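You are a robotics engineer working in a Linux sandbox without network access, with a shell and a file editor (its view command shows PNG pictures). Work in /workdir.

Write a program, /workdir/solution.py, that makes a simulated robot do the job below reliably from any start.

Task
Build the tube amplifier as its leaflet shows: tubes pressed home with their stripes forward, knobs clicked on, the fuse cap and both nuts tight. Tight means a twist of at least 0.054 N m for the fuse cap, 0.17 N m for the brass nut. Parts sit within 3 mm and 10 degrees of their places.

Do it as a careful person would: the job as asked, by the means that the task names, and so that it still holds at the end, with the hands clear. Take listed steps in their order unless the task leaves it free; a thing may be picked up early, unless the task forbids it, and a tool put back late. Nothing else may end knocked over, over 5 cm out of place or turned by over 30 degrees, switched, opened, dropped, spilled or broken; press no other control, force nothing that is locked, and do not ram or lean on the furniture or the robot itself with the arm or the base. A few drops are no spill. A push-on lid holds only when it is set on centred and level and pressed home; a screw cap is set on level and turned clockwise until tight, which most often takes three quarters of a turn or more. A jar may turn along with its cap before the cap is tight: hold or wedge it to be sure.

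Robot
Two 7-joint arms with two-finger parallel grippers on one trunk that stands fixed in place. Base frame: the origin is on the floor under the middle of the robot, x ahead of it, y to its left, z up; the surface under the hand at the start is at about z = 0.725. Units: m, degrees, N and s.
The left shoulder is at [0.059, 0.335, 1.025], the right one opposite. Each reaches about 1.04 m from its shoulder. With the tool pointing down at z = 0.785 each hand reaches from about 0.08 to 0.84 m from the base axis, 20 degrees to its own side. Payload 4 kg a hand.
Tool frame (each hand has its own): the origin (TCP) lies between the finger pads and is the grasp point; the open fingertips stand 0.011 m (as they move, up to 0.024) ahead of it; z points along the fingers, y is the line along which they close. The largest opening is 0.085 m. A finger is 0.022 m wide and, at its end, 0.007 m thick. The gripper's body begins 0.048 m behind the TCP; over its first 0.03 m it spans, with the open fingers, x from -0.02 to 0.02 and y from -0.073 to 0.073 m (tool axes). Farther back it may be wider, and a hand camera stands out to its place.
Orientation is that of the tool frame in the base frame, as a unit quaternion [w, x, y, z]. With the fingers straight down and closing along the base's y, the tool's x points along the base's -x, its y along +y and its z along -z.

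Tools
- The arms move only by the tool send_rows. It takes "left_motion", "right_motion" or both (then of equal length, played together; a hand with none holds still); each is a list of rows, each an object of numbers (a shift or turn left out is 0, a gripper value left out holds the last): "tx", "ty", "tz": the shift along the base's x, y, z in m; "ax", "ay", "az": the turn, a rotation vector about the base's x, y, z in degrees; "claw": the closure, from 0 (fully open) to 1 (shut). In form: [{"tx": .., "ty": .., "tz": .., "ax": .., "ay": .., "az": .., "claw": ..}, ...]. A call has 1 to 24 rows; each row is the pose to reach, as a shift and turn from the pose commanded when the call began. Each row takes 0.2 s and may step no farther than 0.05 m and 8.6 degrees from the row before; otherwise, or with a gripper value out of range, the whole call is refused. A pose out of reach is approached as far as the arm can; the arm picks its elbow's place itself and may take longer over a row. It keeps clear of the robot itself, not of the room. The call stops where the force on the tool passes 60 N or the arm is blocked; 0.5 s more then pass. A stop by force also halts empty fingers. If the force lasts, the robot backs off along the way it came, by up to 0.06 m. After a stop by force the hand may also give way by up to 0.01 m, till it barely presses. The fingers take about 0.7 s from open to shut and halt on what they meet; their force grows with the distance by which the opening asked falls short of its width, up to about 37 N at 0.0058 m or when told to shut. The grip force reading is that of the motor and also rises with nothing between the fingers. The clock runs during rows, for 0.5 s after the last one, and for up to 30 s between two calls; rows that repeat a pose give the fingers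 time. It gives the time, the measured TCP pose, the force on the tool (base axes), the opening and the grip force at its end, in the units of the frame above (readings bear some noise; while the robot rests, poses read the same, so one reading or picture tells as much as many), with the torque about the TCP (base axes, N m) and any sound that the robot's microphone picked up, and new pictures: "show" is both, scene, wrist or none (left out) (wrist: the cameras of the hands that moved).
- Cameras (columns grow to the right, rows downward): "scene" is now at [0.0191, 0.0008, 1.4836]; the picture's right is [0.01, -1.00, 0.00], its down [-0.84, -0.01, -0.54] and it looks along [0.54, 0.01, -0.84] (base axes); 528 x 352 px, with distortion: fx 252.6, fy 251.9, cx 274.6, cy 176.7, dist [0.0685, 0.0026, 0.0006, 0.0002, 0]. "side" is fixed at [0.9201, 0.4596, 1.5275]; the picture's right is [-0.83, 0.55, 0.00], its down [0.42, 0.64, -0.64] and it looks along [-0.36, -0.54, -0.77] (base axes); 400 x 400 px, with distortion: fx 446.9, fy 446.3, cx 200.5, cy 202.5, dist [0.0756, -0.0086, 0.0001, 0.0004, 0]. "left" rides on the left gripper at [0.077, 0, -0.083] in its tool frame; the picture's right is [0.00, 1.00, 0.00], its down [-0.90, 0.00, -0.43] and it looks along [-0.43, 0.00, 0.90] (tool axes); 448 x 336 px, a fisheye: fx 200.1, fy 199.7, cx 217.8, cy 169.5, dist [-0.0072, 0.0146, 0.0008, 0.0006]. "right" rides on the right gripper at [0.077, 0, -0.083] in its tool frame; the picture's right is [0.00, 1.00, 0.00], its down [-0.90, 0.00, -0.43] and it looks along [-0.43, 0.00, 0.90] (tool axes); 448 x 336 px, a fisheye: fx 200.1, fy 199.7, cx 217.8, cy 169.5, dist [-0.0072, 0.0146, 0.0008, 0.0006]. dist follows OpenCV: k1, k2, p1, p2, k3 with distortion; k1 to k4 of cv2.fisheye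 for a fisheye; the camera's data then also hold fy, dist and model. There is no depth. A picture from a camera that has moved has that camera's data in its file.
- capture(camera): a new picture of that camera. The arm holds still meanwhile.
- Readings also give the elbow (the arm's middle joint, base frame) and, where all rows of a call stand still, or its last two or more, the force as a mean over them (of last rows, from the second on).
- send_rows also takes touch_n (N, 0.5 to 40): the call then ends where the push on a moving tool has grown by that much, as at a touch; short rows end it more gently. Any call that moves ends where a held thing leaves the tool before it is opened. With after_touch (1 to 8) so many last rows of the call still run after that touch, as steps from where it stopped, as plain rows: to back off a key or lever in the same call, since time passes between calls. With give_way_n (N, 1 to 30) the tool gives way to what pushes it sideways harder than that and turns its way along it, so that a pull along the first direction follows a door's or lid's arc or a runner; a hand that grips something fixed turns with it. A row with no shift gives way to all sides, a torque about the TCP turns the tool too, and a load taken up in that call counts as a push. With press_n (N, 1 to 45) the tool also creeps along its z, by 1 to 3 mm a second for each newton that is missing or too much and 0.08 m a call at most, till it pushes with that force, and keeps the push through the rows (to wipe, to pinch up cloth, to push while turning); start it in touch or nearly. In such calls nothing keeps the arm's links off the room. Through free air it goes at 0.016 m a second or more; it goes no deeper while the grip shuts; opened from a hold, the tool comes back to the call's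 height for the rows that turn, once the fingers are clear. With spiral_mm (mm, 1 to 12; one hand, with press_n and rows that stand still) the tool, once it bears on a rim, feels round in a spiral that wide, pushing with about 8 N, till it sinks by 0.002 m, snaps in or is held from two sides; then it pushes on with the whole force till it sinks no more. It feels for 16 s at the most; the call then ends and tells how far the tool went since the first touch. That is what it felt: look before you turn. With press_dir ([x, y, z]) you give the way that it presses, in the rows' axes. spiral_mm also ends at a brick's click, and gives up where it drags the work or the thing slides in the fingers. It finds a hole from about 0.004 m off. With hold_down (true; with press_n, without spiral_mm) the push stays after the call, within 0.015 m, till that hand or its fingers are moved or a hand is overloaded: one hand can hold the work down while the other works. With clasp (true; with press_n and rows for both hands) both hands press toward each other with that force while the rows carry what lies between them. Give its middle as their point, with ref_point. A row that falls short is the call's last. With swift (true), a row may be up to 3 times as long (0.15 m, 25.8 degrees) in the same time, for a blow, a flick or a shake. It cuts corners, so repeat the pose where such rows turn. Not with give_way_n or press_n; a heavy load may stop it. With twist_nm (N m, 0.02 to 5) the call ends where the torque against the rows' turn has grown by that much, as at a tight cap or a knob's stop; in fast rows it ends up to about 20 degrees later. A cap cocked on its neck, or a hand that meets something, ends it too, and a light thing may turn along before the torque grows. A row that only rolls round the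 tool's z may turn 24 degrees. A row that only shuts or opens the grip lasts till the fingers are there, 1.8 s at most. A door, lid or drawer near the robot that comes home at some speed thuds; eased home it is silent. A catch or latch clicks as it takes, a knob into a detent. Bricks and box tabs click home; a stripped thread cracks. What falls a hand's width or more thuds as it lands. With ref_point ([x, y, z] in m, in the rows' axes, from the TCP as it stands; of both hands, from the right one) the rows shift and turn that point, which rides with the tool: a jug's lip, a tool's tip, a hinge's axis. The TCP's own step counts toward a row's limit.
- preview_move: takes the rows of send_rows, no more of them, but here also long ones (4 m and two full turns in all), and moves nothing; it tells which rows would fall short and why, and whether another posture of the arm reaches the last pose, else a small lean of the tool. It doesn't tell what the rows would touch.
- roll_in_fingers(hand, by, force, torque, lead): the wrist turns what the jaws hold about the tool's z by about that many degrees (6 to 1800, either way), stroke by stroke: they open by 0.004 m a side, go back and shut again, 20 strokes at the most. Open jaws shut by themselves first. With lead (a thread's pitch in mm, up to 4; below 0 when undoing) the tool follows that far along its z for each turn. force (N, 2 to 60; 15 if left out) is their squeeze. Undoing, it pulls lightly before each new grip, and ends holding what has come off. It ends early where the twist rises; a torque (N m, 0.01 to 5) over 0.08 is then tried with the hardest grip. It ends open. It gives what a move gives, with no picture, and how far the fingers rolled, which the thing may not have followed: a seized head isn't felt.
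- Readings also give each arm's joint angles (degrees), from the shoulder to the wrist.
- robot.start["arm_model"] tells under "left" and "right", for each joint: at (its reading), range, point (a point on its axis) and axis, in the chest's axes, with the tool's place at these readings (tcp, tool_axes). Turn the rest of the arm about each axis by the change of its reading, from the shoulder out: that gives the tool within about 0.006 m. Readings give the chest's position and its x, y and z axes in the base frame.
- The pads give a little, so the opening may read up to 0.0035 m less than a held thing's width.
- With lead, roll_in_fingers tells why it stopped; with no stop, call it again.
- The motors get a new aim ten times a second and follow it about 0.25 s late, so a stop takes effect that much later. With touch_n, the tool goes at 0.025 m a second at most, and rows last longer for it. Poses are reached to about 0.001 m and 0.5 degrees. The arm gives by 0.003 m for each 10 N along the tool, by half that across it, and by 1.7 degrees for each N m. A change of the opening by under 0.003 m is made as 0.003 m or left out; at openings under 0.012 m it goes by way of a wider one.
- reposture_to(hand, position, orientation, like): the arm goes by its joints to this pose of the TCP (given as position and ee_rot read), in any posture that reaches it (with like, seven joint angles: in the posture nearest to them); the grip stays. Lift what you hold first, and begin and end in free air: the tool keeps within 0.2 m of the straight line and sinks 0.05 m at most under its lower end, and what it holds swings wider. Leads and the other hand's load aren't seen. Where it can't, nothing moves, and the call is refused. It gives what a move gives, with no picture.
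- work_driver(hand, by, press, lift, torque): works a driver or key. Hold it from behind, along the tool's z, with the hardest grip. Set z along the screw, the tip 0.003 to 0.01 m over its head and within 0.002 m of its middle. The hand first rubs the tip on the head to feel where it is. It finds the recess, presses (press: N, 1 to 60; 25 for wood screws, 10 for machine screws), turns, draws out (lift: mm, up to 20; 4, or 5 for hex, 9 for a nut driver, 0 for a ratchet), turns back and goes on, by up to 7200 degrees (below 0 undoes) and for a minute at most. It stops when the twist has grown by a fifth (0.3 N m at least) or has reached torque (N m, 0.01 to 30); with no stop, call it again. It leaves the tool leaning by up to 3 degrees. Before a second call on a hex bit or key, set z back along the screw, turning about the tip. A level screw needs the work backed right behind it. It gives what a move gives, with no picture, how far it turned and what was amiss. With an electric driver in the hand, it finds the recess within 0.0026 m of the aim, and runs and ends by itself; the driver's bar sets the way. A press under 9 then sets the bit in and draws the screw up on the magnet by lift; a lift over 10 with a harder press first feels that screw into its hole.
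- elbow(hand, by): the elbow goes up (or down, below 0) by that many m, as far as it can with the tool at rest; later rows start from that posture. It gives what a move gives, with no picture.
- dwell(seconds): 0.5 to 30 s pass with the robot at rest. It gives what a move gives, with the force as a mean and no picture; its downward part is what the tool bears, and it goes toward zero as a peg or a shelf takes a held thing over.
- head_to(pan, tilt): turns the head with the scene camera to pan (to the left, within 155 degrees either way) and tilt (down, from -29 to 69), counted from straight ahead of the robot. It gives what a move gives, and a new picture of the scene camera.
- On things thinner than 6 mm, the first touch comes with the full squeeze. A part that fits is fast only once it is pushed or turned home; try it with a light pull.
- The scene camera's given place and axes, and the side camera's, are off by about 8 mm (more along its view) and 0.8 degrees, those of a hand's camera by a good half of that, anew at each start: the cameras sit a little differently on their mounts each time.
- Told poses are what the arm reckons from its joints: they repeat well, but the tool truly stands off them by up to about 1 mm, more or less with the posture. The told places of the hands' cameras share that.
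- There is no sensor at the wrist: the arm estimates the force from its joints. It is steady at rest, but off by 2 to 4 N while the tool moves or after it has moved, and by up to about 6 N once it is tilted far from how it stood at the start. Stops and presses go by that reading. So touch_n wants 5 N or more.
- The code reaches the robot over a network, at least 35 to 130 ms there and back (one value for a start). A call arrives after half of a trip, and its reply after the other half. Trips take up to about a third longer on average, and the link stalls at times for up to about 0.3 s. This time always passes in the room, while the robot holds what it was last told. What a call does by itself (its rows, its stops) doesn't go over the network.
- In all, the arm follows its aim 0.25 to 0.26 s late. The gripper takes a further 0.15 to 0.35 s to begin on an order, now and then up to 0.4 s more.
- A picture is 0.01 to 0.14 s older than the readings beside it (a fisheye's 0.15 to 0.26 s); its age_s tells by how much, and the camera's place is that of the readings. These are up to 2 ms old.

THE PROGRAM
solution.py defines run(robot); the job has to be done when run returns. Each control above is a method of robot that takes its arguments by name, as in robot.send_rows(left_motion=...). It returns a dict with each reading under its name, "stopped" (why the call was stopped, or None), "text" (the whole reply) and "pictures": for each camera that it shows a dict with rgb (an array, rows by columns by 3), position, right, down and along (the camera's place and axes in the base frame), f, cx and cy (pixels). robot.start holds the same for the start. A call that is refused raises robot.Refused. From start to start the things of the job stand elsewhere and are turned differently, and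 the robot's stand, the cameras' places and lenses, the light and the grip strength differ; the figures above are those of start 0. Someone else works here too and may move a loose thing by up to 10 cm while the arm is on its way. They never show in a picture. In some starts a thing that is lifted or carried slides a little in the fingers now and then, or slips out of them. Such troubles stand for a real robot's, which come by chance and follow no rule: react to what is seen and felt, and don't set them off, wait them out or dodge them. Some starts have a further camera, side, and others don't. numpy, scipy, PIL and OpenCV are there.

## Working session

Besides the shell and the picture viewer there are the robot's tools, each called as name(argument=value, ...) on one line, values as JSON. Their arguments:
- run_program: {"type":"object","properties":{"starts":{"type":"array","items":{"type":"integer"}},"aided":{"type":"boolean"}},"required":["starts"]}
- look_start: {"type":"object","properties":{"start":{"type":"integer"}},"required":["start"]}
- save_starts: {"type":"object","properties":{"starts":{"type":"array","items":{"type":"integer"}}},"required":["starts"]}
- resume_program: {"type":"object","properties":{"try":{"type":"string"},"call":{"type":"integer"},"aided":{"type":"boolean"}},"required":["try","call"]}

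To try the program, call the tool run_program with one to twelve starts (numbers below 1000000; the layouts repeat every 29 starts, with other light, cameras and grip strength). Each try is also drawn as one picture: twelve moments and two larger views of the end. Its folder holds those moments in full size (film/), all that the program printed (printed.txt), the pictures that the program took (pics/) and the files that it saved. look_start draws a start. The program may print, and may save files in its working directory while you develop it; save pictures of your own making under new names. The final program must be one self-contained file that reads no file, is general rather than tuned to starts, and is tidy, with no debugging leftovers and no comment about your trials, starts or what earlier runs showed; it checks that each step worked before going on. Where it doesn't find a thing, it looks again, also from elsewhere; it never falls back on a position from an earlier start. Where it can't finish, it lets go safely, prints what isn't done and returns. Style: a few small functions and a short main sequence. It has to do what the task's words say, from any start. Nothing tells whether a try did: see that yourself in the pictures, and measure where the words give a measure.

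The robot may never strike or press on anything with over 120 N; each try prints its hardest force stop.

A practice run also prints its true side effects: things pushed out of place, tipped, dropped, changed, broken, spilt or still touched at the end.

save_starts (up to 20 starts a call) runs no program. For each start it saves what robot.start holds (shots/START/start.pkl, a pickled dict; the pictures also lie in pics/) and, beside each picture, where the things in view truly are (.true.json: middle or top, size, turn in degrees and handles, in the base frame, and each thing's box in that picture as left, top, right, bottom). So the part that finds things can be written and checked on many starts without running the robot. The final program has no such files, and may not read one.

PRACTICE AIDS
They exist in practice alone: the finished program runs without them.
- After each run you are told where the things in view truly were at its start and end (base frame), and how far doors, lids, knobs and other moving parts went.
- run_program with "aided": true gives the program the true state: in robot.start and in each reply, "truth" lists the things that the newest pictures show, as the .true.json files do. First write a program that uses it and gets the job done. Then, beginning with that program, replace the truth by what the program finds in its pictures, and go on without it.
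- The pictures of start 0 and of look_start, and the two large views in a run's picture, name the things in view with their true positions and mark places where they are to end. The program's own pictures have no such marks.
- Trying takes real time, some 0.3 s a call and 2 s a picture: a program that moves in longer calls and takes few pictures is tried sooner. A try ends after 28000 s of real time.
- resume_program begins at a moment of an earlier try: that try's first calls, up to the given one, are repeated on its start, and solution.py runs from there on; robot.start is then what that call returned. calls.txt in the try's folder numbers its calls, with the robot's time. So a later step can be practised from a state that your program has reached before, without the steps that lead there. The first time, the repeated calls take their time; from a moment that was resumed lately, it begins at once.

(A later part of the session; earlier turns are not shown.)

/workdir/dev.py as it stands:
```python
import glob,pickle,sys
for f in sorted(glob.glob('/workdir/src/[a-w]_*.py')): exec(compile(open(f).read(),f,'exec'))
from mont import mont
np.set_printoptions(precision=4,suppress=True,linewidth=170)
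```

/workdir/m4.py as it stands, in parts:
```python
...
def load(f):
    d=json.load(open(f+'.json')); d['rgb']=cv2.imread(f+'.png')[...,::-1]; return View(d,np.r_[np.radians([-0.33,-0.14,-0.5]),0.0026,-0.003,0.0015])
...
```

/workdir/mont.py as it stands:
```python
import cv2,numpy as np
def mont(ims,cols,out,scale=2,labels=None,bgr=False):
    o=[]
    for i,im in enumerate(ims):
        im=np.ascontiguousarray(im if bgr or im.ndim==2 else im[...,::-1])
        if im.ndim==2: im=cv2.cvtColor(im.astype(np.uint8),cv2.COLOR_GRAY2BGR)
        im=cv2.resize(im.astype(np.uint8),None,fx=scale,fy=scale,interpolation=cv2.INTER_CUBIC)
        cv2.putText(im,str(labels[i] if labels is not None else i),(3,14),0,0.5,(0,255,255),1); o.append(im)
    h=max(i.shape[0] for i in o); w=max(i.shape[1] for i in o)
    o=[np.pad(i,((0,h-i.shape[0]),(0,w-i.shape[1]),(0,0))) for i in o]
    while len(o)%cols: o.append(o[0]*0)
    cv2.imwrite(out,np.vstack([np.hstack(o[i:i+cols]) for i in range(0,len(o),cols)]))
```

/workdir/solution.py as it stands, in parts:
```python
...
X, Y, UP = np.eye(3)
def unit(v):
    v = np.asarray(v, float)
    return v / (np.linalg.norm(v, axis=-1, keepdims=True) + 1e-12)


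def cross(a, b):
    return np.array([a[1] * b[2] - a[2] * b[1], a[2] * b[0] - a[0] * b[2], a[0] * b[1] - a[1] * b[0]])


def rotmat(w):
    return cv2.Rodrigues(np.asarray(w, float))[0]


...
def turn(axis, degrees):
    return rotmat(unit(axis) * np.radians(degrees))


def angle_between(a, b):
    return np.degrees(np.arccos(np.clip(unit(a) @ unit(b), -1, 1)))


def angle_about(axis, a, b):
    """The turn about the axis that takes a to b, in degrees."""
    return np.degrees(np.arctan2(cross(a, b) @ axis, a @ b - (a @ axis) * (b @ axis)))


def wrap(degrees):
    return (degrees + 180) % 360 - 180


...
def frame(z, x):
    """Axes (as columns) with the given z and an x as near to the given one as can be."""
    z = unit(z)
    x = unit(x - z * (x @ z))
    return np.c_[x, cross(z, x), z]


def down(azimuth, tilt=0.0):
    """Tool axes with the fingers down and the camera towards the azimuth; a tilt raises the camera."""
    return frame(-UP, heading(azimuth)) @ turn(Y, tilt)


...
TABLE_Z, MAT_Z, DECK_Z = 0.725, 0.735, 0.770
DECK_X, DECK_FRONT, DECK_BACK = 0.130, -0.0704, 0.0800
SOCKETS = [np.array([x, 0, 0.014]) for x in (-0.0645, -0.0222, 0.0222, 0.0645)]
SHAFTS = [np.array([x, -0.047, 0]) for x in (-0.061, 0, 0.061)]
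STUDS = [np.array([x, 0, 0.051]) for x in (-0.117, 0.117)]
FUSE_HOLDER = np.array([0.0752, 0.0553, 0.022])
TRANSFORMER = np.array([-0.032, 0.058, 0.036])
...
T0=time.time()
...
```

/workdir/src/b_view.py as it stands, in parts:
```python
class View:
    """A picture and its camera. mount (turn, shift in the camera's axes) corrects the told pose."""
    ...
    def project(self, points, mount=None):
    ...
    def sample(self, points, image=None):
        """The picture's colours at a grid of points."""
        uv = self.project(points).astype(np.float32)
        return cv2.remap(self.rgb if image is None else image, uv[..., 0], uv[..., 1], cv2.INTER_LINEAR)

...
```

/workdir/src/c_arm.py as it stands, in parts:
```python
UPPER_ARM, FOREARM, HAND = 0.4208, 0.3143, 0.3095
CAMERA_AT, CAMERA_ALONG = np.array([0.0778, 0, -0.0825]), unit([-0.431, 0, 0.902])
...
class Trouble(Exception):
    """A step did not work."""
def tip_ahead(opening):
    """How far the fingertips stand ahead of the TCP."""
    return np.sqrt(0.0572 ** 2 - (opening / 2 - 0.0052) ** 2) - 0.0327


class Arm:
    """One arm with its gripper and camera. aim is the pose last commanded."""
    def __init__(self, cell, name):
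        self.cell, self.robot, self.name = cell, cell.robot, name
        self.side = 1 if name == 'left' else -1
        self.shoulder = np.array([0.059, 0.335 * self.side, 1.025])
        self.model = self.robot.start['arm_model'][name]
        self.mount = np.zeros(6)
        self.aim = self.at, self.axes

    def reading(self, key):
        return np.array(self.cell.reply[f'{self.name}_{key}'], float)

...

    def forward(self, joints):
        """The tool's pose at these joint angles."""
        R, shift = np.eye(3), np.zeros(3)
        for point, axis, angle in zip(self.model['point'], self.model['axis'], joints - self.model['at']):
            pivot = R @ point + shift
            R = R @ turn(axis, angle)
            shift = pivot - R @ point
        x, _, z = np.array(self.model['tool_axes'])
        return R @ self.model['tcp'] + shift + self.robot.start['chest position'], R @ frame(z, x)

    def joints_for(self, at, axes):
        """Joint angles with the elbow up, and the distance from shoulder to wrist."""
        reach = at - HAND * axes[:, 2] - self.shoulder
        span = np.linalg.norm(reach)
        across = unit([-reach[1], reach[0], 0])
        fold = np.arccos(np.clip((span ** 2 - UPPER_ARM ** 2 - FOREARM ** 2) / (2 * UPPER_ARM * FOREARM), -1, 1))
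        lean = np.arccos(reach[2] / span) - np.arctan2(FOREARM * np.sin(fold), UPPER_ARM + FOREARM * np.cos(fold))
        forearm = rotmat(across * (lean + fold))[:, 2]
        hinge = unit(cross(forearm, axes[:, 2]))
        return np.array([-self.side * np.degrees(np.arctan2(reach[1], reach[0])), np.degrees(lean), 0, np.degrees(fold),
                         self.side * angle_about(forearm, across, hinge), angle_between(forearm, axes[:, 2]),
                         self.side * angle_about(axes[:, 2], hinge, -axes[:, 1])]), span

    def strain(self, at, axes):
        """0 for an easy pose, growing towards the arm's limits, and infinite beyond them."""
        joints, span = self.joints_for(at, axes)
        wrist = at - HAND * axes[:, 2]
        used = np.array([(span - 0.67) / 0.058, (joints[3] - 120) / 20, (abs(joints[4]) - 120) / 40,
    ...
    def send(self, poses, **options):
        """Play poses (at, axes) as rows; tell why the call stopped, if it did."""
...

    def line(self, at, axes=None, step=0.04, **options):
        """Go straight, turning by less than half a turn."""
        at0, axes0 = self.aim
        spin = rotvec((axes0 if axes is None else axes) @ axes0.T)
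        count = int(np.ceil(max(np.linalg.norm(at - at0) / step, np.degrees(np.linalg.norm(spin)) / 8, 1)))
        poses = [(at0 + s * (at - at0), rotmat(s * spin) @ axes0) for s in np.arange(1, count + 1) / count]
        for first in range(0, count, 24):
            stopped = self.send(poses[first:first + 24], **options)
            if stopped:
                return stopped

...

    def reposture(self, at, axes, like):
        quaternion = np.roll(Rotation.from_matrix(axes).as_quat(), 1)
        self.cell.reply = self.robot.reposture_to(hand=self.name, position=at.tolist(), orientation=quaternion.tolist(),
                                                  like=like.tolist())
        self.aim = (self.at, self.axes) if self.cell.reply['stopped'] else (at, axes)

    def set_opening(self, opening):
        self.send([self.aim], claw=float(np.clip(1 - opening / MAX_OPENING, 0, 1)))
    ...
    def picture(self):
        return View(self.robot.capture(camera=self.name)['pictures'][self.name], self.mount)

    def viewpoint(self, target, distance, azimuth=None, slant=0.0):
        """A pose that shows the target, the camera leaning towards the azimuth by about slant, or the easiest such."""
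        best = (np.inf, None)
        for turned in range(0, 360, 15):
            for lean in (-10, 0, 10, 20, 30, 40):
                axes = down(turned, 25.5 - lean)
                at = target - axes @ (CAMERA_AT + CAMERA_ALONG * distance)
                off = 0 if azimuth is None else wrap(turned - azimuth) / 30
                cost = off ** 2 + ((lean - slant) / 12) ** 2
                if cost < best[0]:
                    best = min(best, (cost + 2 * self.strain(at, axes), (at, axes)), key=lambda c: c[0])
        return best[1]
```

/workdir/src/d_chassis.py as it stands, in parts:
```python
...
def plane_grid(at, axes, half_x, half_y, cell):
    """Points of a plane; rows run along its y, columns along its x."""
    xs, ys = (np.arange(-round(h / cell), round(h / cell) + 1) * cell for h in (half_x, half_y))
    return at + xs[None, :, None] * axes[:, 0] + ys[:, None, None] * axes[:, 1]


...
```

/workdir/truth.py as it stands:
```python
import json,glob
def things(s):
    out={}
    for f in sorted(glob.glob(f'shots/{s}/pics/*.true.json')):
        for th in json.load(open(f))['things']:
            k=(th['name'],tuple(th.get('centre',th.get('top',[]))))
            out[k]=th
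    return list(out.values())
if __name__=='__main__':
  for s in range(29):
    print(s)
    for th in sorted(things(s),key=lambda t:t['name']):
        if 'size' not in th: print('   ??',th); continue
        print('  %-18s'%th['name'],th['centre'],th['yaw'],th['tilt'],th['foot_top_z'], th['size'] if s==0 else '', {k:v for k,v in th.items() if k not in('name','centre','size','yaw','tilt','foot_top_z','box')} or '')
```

```bash
cd /workdir; cat > m7.py <<'E'
exec(open('dev.py').read())
S=pickle.load(open('runs/007_start0/shots.pkl','rb'))
mount=np.r_[np.radians([-0.25,-0.07,-0.4]),0.0023,-0.0026,0.0013]
ims=[]
for (tag,pic,pa,pb),ax in zip(S[:3],(0,1,1)):
    v=View(pic,mount); p,R=pb
    A=np.c_[R[:,ax],R[:,2]]; G=plane_grid(p-0.06*R[:,2],A,0.12,0.10,0.0005)
    im=np.clip((v.sample(G)/255)**0.6*255,0,255).astype(np.uint8)
    for x in range(-100,101,20): cv2.line(im,(240+2*x,0),(240+2*x,400),(0,255,0),1) if x%40==0 else 0; cv2.putText(im,str(x),(230+2*x,395),0,0.3,(255,255,0))
    for z in range(-160,41,20): cv2.line(im,(0,320+2*z),(480,320+2*z),(0,255,0),1) if z%40==0 else 0; cv2.putText(im,str(z),(0,320+2*z),0,0.3,(255,255,0))
    ims.append(im)
mont(ims,3,'v/a.png',1.15)
ims=[]
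for tag,pic,pa,pb in S[3:5]:
    v=View(pic,mount); u=v.project(np.array([0.5607,-0.062,0.775])).astype(int); ims.append(cv2.resize(pic['rgb'][u[1]-30:u[1]+30,u[0]-30:u[0]+30],None,fx=2.5,fy=2.5,interpolation=cv2.INTER_CUBIC))
ims+=[S[5][1]['rgb'][90:240,130:320],S[6][1]['rgb'][90:240,130:320]]
mont(ims,4,'v/b.png',2.3)
E
python3 m7.py
```

```text
(no output)
```

View /workdir/v/a.png

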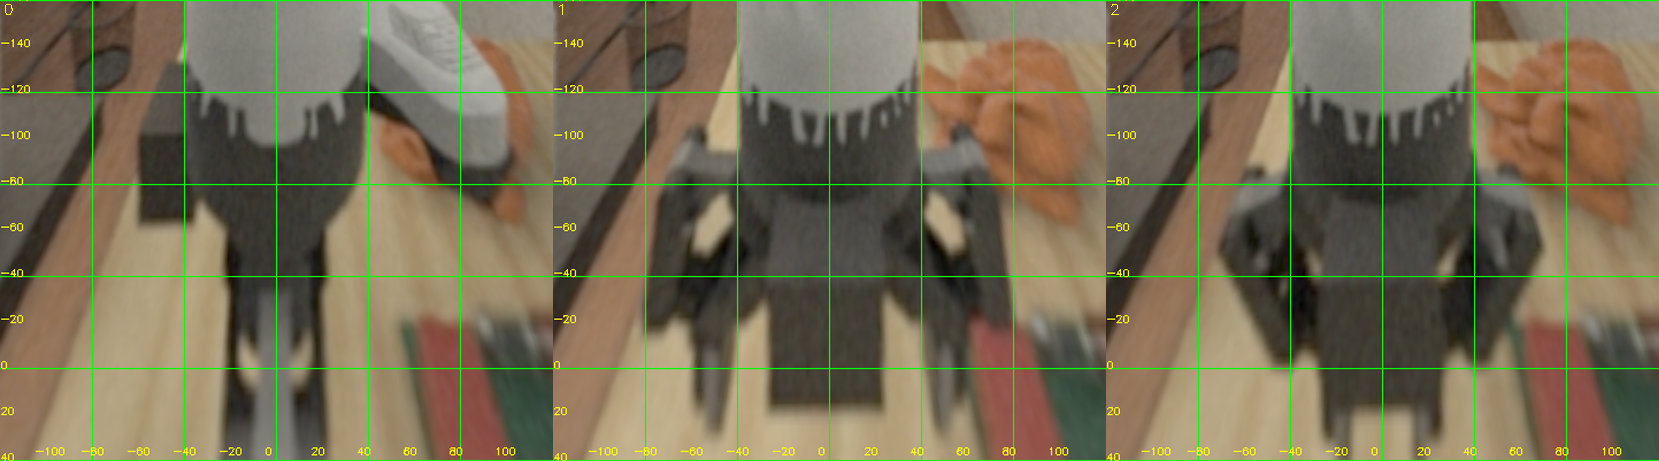

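View /workdir/v/b.png

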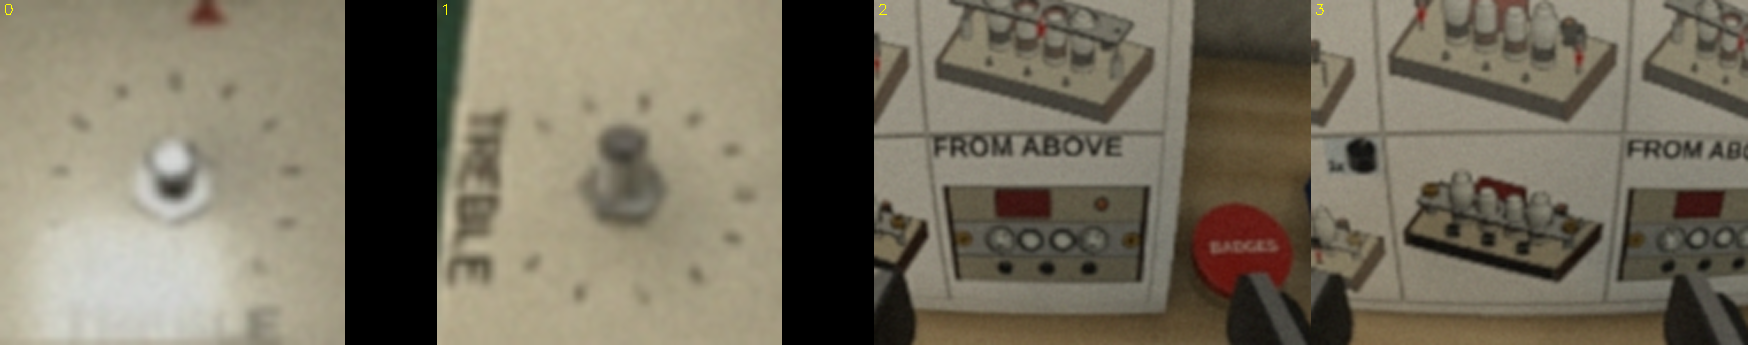

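```bash
cd /workdir
python3 - <<'E'
s=open('src/c_arm.py').read()
a=s.index('    def forward(self'); b=s.index('    def joints_for')
s=s[:a]+'''    def forward(self, joints):
        """The tool's pose at these joint angles, and each joint's point and axis."""
        R, shift, pivots, axes = np.eye(3), np.array(self.robot.start['chest position']), [], []
        for point, axis, angle in zip(self.model['point'], self.model['axis'], joints - self.model['at']):
            pivots.append(R @ point + shift)
            axes.append(R @ axis)
            R = R @ rotmat(np.multiply(axis, np.radians(angle)))
            shift = pivots[-1] - R @ point
        x, _, z = np.array(self.model['tool_axes'])
        return R @ self.model['tcp'] + shift, R @ frame(z, x), np.array(pivots), np.array(axes)

    def rows_are_safe(self, poses):
        """Whether the joints, moving as little as they can through the poses, keep in range with the elbow high."""
        joints, (low, high) = self.reading('joint angles'), np.transpose(self.model['range'])
        for at, axes in poses:
            for _ in range(3):
                tool_at, tool_axes, pivots, hinges = self.forward(joints)
                error = np.r_[at - tool_at, 0.3 * cv2.Rodrigues(axes @ tool_axes.T)[0].ravel()]
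                J = np.r_[np.cross(hinges, tool_at - pivots).T, 0.3 * hinges.T]
                joints = joints + np.degrees(J.T @ np.linalg.solve(J @ J.T + 2e-4 * np.eye(6), error))
            elbow, highest = pivots[3], self.forward(self.joints_for(at, axes)[0])[2][3]
            if (np.abs(error).max() > 0.003 or (joints < low + 4).any() or (joints > high - 4).any()
                    or elbow[1] < min(self.cell.wall + 0.10, self.reading('elbow')[1] - 0.005)):
                return False
        return np.linalg.norm(elbow - highest) < 0.12

'''+s[b:]
a=s.index('    def line(self'); b=s.index('    def reposture(')
s=s[:a]+'''    def path(self, start, goal, step=0.045, turn_step=8.2):
        """Poses along a straight line; the wrist rolls the way that keeps it within its range."""
        (at0, axes0), (at, axes) = start, goal
        lean = unit(cross(axes0[:, 2], axes[:, 2])) * np.radians(angle_between(axes0[:, 2], axes[:, 2]))
        spin = angle_about(axes[:, 2], rotmat(lean) @ axes0[:, 0], axes[:, 0])

        def pose(s):
            return at0 + s * (at - at0), rotmat(s * lean) @ axes0 @ turn(UP, s * spin)

        if abs(spin) > 20:
            rolls = [self.side * self.joints_for(*pose(s))[0][6] for s in np.linspace(0, 1, 7)]
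            spin += rolls[-1] - np.unwrap(rolls, period=360)[-1]
        turned = np.hypot(np.degrees(np.linalg.norm(lean)), spin)
        count = int(np.ceil(max(np.linalg.norm(at - at0) / step, turned / turn_step, 1)))
        return [pose((i + 1) / count) for i in range(count)]

    def play(self, poses, chunk=21, **options):
        for first in range(0, len(poses), chunk):
            stopped = self.send(poses[first:first + chunk], **options)
            if stopped:
                return stopped

    def line(self, at, axes=None, step=0.045, **options):
        return self.play(self.path(self.aim, (at, self.aim[1] if axes is None else axes), step), **options)

    def glide(self, stations):
        """Go through free air by way of the stations: in rows where the elbow stays well placed, else by the joints."""
        legs = list(zip([self.aim] + stations, stations))
        poses = [pose for leg in legs for pose in self.path(*leg)]
        if self.rows_are_safe(poses):
            return self.play(poses)
        if len(stations) > 1:
            return any([self.glide([station]) for station in stations])
        now, goal = self.reading('joint angles'), self.joints_for(*stations[0])[0]
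        middle, middle_axes = self.forward((now + goal) / 2)[:2]
        halfway = (self.aim[0] + stations[0][0]) / 2
        if np.linalg.norm(middle - halfway) > 0.04 and np.abs(goal - now).max() > 30:
            return self.reposture(halfway, middle_axes, (now + goal) / 2) or self.glide(stations)
        return self.reposture(*stations[0], goal)

'''+s[b:]
s=s.replace('''        self.aim = (self.at, self.axes) if self.cell.reply['stopped'] else (at, axes)
''','''        self.aim = (self.at, self.axes) if self.cell.reply['stopped'] else (at, axes)
        return self.cell.reply['stopped']
''')
s=s[:s.index('    def viewpoint')].rstrip()+'\n'
s=s.replace("        self.mount = np.zeros(6)\n","        self.mount = np.zeros(6)\n        self.load = np.zeros((0, 4))\n")
open('src/c_arm.py','w').write(s)
E
cat > src/e_space.py <<'E'


class Solid:
    """A box, or a cylinder about its z, by its middle, axes and half sizes."""

    def __init__(self, at, axes, half, cylinder=False):
        self.at, self.axes, self.half, self.cylinder = np.asarray(at, float), axes, np.asarray(half, float), cylinder

    def moved(self, pose):
        return Solid(pose[0] + pose[1] @ self.at, pose[1] @ self.axes, self.half, self.cylinder)

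    def distance(self, points):
        local = (points - self.at) @ self.axes
        if self.cylinder:
            beyond = np.stack([np.hypot(local[..., 0], local[..., 1]), np.abs(local[..., 2])], -1) - self.half[1:]
        else:
            beyond = np.abs(local) - self.half
        return np.linalg.norm(np.maximum(beyond, 0), axis=-1) + np.minimum(beyond.max(-1), 0)


def box(low, high):
    return Solid(np.add(low, high) / 2, np.eye(3), np.subtract(high, low) / 2)


def post(foot, radius, height):
    return Solid(np.asarray(foot) + UP * height / 2, np.eye(3), [radius, radius, abs(height) / 2], True)


def hand_balls(opening):
    """Balls (x, y, z, radius in the tool's frame) that fill the gripper, its camera and the wrist."""
    y, tip = opening / 2, tip_ahead(opening)
    half = [(x, y + 0.0035, tip - back, 0.0042) for x in (-0.0078, 0, 0.0078) for back in (0.0035, 0.011, 0.019, 0.027)]
    half += [(x, y + out, tip - back, 0.009) for x in (-0.007, 0.007)
             for out, back in ((0.007, 0.038), (0.012, 0.048), (0.023, 0.049))]
    half += [(x, out, z, 0.012) for x in (-0.009, 0.009)
             for out, z in ((0.008, -0.060), (y / 2 + 0.018, tip - 0.062), (y / 2 + 0.040, tip - 0.066))]
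    half += [(0, y / 4 + 0.047, -0.085, 0.017), (-0.05, 0.009, -0.074, 0.014), (-0.048, 0.008, -0.094, 0.015),
             (0.082, 0.013, -0.099, 0.02), (0.08, 0.032, -0.101, 0.018), (0.058, 0.02, -0.118, 0.024)]
    middle = [(0, 0, -0.094, 0.037), (0, 0, -0.12, 0.042), (0, 0, -0.16, 0.047), (0, 0, -0.21, 0.05),
              (0, 0, -0.26, 0.06), (0, 0, -HAND, 0.08)]
    return np.vstack([half, np.multiply(half, [1, -1, 1, 1]), middle])


def clearances(balls, poses, solids):
    """For each pose of the tool, the least gap between its balls and the solids."""
    points = np.array([at + balls[:, :3] @ axes.T for at, axes in poses])
    low, high = points.min((0, 1)), points.max((0, 1))
    gaps = np.full(len(poses), 0.05)
    for solid in solids:
        if np.linalg.norm(solid.at - np.clip(solid.at, low, high)) < np.linalg.norm(solid.half) + 0.1:
            gaps = np.minimum(gaps, (solid.distance(points) - balls[:, 3]).min(1))
    return gaps


def chassis_solids():
    return ([box([-0.137, DECK_FRONT - 0.002, -0.035], [0.137, DECK_BACK, 0]),
             box(TRANSFORMER - [0.034, 0.018, TRANSFORMER[2]], TRANSFORMER + [0.034, 0.018, 0]),
             post(FUSE_HOLDER, 0.007, -FUSE_HOLDER[2])]
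            + [post(p, 0.018, -p[2]) for p in SOCKETS] + [post(p, 0.003, -p[2]) for p in STUDS]
            + [post(p, 0.003, 0.015) for p in SHAFTS])


# The mat's frame: origin under its middle on the floor, x away from the robot, y to the left.
MAT = box([-0.14, -0.27, TABLE_Z], [0.14, 0.27, MAT_Z])
RACK = box([-0.005, 0.150, MAT_Z], [0.130, 0.272, 0.751])
FUSE_STAND = post([0.105, -0.24, MAT_Z], 0.009, 0.012)
ROOM = [box([-1, -1, 0.5], [1, 1, TABLE_Z]), box([-1, -0.8, 0.5], [1, -0.58, 2]), box([0.24, -0.6, 1.15], [0.5, 0.6, 1.4]),
        Solid([0.26, 0, 0.845], turn(Y, 31), [0.025, 0.215, 0.16])]


def raised(arm, pose, height):
    """The pose lifted to a height, and drawn towards the shoulder as far as the arm needs."""
    at, axes = pose
    at = np.r_[at[:2], max(at[2], height)]
    while at[2] > pose[0][2] and arm.joints_for(at, axes)[1] > 0.722:
        at = at + 0.005 * unit((arm.shoulder - at) * [1, 1, 0])
    return at, axes


def travel(arm, at, axes):
    """Go to a pose by the lowest way that clears everything known."""
    balls, solids = np.vstack([hand_balls(arm.opening), arm.load]), arm.cell.solids(arm)
    start, goal = arm.aim, (at, axes)
    ends = clearances(balls, [start, goal], solids) - 0.002
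    best = (-np.inf, None)
    for height in (0, 0.82, 0.86, 0.90, 0.94, 0.98, 1.03, 1.08):
        stations = [raised(arm, pose, height) for pose in (start, goal) if pose[0][2] < height - 0.01] + [goal]
        poses = [pose for leg in zip([start] + stations, stations) for pose in arm.path(*leg, 0.015, 10)]
        away = np.linalg.norm(np.array([p for p, _ in poses])[:, None] - [start[0], at], axis=2)
        spare = (clearances(balls, poses, solids) - np.minimum((ends + 0.3 * away).min(1), 0.025)).min()
        if spare > best[0] + 0.001:
            best = (spare, stations)
        if spare >= 0:
            break
    if arm.glide(best[1]) or np.linalg.norm(arm.at - at) > 0.006:
        raise Trouble(f'the {arm.name} hand did not get to {at.round(3)}')


def viewpoint(arm, target, distance, azimuth=None, slant=10.0, unlike=()):
    """A clear, easy pose whose camera shows the target from about this azimuth and slant, and not from those unlike."""
    balls, solids = np.vstack([hand_balls(arm.opening), arm.load]), arm.cell.solids(arm)
    preferred = angle_about(UP, X, arm.aim[1][:, 0]) if azimuth is None else azimuth
    choices = []
    for turned in range(0, 360, 15):
        for lean in (-15, 0, 12, 25, 38):
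            for farther in (0, 0.03, 0.07):
                axes = down(turned, 25.5 - lean)
                at = target - axes @ (CAMERA_AT + CAMERA_ALONG * (distance + farther))
                cost = (wrap(turned - preferred) / (90 if azimuth is None else 30)) ** 2 + ((lean - slant) / 14) ** 2
                cost += farther / 0.02 + sum(max(0, 32 - angle_between(axes @ CAMERA_ALONG, u)) / 4 for u in unlike)
                choices.append((cost, at, axes))
    best = (np.inf, None)
    for cost, at, axes in sorted(choices, key=lambda choice: choice[0]):
        if cost < best[0]:
            cost += 2 * arm.strain(at, axes)
            if cost < best[0] and clearances(balls, [(at, axes)], solids)[0] > 0.015:
                best = (cost, (at, axes))
    if best[1] is None:
        raise Trouble(f'the {arm.name} camera cannot look at {target.round(3)}')
    return best[1]


def look(arm, target, distance, **wishes):
    travel(arm, *viewpoint(arm, target, distance, **wishes))
    return arm.picture()


def park(arm):
    travel(arm, np.array([0.36, 0.33 * arm.side, 0.99]), down(-60 * arm.side))
E
cat > src/x_collect.py <<'E'
import time, pickle
np.set_printoptions(precision=4,suppress=True,linewidth=170)
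class Cell:
    def __init__(s,robot):
        s.robot=robot; s.reply=robot.start; s.left=Arm(s,'left'); s.right=Arm(s,'right'); s.truth={}
        s.note(robot.start)
        T=list(s.truth.values())
        pl=[t for t in T if t['name']=='guard plate'][0]; R=turn(UP,pl['yaw']+90)
        s.mat=(np.r_[pl['centre'][:2],0]-R@[0.095,0,0],R); s.wall=s.mat[0][1]-0.58
    def note(s,r):
        for t in r.get('truth') or []:
            if 'size' in t: s.truth[(t['name'],round(t['centre'][0],2),round(t['centre'][1],2))]=t
    def solids(s,arm):
        out=[x.moved(s.mat) for x in ROOM+[MAT,RACK,box([-0.1,0.33,0.7],[0.2,0.6,0.80])]]
        for t in s.truth.values():
            if t['name']=='amplifier chassis':
                R=turn(UP,t['yaw']); out+=[x.moved((np.r_[t['centre'][:2],0.772]-R@[0,0.005,0],R)) for x in chassis_solids()]
            elif 'mat' not in t['name'] and 'shirt' not in t['name'] and 'plate' not in t['name']:
                out.append(post([*t['centre'][:2],0.725],max(t['size'])/2 if t['tilt'] else t['size'][0]/2,t['foot_top_z'][1]-0.725))
        return out
def run(robot):
    g=Cell(robot); S=[]; T0=time.time()
    def snap(name,tag,**kw):
        r=robot.capture(camera=name); g.note(r); a=getattr(g,name,None)
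        S.append(dict(tag=tag,hand=name,pic=r['pictures'][name],pose=(a.at,a.axes) if a else None,**kw))
    def lk(a,tag,target,d,**kw):
        try: travel(a,*viewpoint(a,target,d,**kw))
        except (Trouble,robot.Refused) as e: print('TROUBLE',tag,e,g.reply['stopped']); return None
        snap(a.name,tag,target=target); return a.axes@CAMERA_ALONG
    park(g.left); park(g.right)
    r=robot.head_to(pan=0,tilt=50); g.note(r); S.append(dict(tag='scene',hand='scene',pic=r['pictures']['scene']))
    ch=[t for t in g.truth.values() if t['name']=='amplifier chassis'][0]; C=np.r_[ch['centre'][:2],0.77]
    for a in (g.left,g.right):
        d=C-a.shoulder; out=angle_about(UP,X,d*[1,1,0])
        for az,sl,dist in ((-125,25,0.22),(-60,0,0.21),(0,-15,0.22),(60,0,0.21),(125,25,0.22)):
            lk(a,'calib',C,dist,azimuth=out+az*a.side,slant=sl)
        M=g.mat[0]
        for (x,y),az in (((-0.13,0.2),110),((0.06,0.27),110),((-0.03,0.25),20)):
            t=M+[x,y*a.side,0.735]; lk(a,'survey',t,0.29,azimuth=angle_about(UP,X,(t-a.shoulder)*[1,1,0])+az*a.side,slant=5)
        T=[t for t in g.truth.values() if t['name'] not in('amplifier chassis',) and 'mat' not in t['name'] and 'shirt' not in t['name']]
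        mine=[t for t in T if (('tube' in t['name'] or 'cover' in t['name'])==(a is g.left))]
        if a is g.right and not any(t['name']=='fuse' for t in mine): mine.append(dict(name='fuse',centre=g.mat[0]+g.mat[1]@[0.105,-0.24,0.751]))
        done=[]
        for t in mine:
            c=np.array(t['centre'])
            if any(np.linalg.norm(c-e)<0.035 for e in done): continue
            done.append(c)
            dist=0.2 if a is g.left or 'plate' in t['name'] else 0.165
            u=lk(a,t['name'],c,dist,slant=10)
            if u is not None: lk(a,t['name'],c,dist,slant=25,unlike=[u])
        park(a)
    pickle.dump(dict(shots=S,truth=list(g.truth.values())),open('shots.pkl','wb'))
    print('pics',len(S),'t',g.reply['t'],'real',time.time()-T0,{k:v for k,v in g.reply.items() if 'so far' in k})
E
cat src/[a-w]_*.py src/x_collect.py > solution.py
```

```text
(no output)
```

run_program(starts=[1,2], aided=true)

```text
start 1: the program ran to its end; ended at 153 s after 105 calls; force stops 0; side effects: none; picture: runs/008_start1/film.png
truly, at the start (base frame, m): amplifier chassis middle [0.613, 0.052, 0.778], turned -90.0 degrees; transformer cover middle [0.603, 0.293, 0.755], turned 8.0 degrees; guard plate middle [0.753, 0.052, 0.749], turned -90.0 degrees; spacer middle [0.629, -0.175, 0.752], turned 20.0 degrees; spacer middle [0.506, -0.032, 0.742], turned 11.0 degrees; large tube middle [0.792, 0.39, 0.744], turned 81.0 degrees; large tube middle [0.763, 0.231, 0.787], turned -90.0 degrees; small tube middle [0.508, 0.332, 0.74], turned -45.0 degrees; small tube middle [0.678, 0.231, 0.776], turned -90.0 degrees; brass nut middle [0.67, -0.143, 0.741], turned -118.0 degrees; brass nut middle [0.771, -0.148, 0.741], turned -148.0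 degrees; amplifier knob middle [0.622, -0.228, 0.739], turned -31.0 degrees; amplifier knob middle [0.575, -0.209, 0.743], turned 104.0 degrees; amplifier knob middle [0.685, -0.24, 0.737], turned -21.0 degrees; fuse cap middle [0.614, -0.109, 0.745], turned 89.0 degrees; orange t-shirt middle [0.679, 0.483, 0.752], its own corners (two of the hem, then the upper outer ends) [[0.663, 0.414, 0.726], [0.568, 0.549, 0.732], [0.705, 0.559, 0.727], [0.692, 0.481, 0.726]], the middle of its top edge [0.707, 0.545, 0.731], 20% lying open
truly, at the end (base frame, m): amplifier chassis middle [0.613, 0.052, 0.778], turned -90.0 degrees; transformer cover middle [0.603, 0.293, 0.755], turned 8.0 degrees; fuse middle [0.763, -0.188, 0.751], turned -90.0 degrees; guard plate middle [0.753, 0.052, 0.749], turned -90.0 degrees; spacer middle [0.629, -0.175, 0.752], turned 20.0 degrees; spacer middle [0.506, -0.032, 0.742], turned 11.0 degrees; large tube middle [0.792, 0.39, 0.744], turned 81.0 degrees; large tube middle [0.763, 0.231, 0.787], turned -90.0 degrees; small tube middle [0.508, 0.332, 0.74], turned -45.0 degrees; small tube middle [0.678, 0.231, 0.776], turned -90.0 degrees; brass nut middle [0.67, -0.143, 0.741], turned -118.0 degrees; brass nut middle [0.771, -0.148, 0.741], turned -148.0 degrees; amplifier knob middle [0.622, -0.228, 0.739], turned -31.0 degrees; amplifier knob middle [0.575, -0.209, 0.743], turned 104.0 degrees; amplifier knob middle [0.685, -0.24, 0.737], turned -21.0 degrees; fuse cap middle [0.614, -0.109, 0.745], turned 89.0 degrees
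pics 49 t 152.7 real 171.2880928516388 {}

start 2: the program ran to its end; ended at 170 s after 108 calls; force stops 0; side effects: none; picture: runs/008_start2/film.png
truly, at the start (base frame, m): amplifier chassis middle [0.486, 0.026, 0.776], turned 17.0 degrees; transformer cover middle [0.522, 0.217, 0.755], turned -91.0 degrees; guard plate middle [0.703, 0.002, 0.749], turned -90.0 degrees; spacer middle [0.688, -0.181, 0.752], turned -84.0 degrees; spacer middle [0.586, -0.231, 0.752], turned 110.0 degrees; large tube middle [0.713, 0.245, 0.787], turned -90.0 degrees; large tube middle [0.569, 0.182, 0.774], turned -77.0 degrees; small tube middle [0.424, 0.222, 0.74], turned 163.0 degrees; small tube middle [0.585, 0.255, 0.75], turned -17.0 degrees; brass nut middle [0.579, -0.144, 0.741], turned -18.0 degrees; brass nut middle [0.613, -0.185, 0.741], turned 168.0 degrees; amplifier knob middle [0.564, -0.289, 0.737], turned 135.0 degrees; amplifier knob middle [0.529, -0.252, 0.743], turned 141.0 degrees; amplifier knob middle [0.45, -0.233, 0.737], turned -86.0 degrees; fuse cap middle [0.637, -0.137, 0.745], turned -104.0 degrees; green work mat middle [0.608, 0.002, 0.738], turned -90.0 degrees
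truly, at the end (base frame, m): amplifier chassis middle [0.486, 0.026, 0.776], turned 17.0 degrees; transformer cover middle [0.522, 0.217, 0.755], turned -91.0 degrees; fuse middle [0.713, -0.238, 0.751], turned -90.0 degrees; guard plate middle [0.703, 0.002, 0.749], turned -90.0 degrees; spacer middle [0.688, -0.181, 0.752], turned -84.0 degrees; spacer middle [0.586, -0.231, 0.752], turned 110.0 degrees; large tube middle [0.713, 0.245, 0.787], turned -90.0 degrees; large tube middle [0.569, 0.182, 0.774], turned -77.0 degrees; small tube middle [0.424, 0.222, 0.74], turned 163.0 degrees; small tube middle [0.585, 0.255, 0.75], turned -17.0 degrees; brass nut middle [0.579, -0.144, 0.741], turned -18.0 degrees; brass nut middle [0.613, -0.185, 0.741], turned 168.0 degrees; amplifier knob middle [0.564, -0.289, 0.737], turned 135.0 degrees; amplifier knob middle [0.529, -0.252, 0.743], turned 141.0 degrees; amplifier knob middle [0.45, -0.233, 0.737], turned -86.0 degrees; fuse cap middle [0.637, -0.137, 0.745], turned -104.0 degrees
pics 49 t 169.6 real 178.14503717422485 {}
```

```bash
cd /workdir; for d in $(ls -d runs/* | tail -2); do echo $d; awk '{print $4}' $d/calls.txt | sort | uniq -c; done
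```

```text
runs/008_start1
     48 capture
      1 head_to
      4 reposture_to
     52 send_rows
runs/008_start2
     48 capture
      1 head_to
      9 reposture_to
     50 send_rows
```

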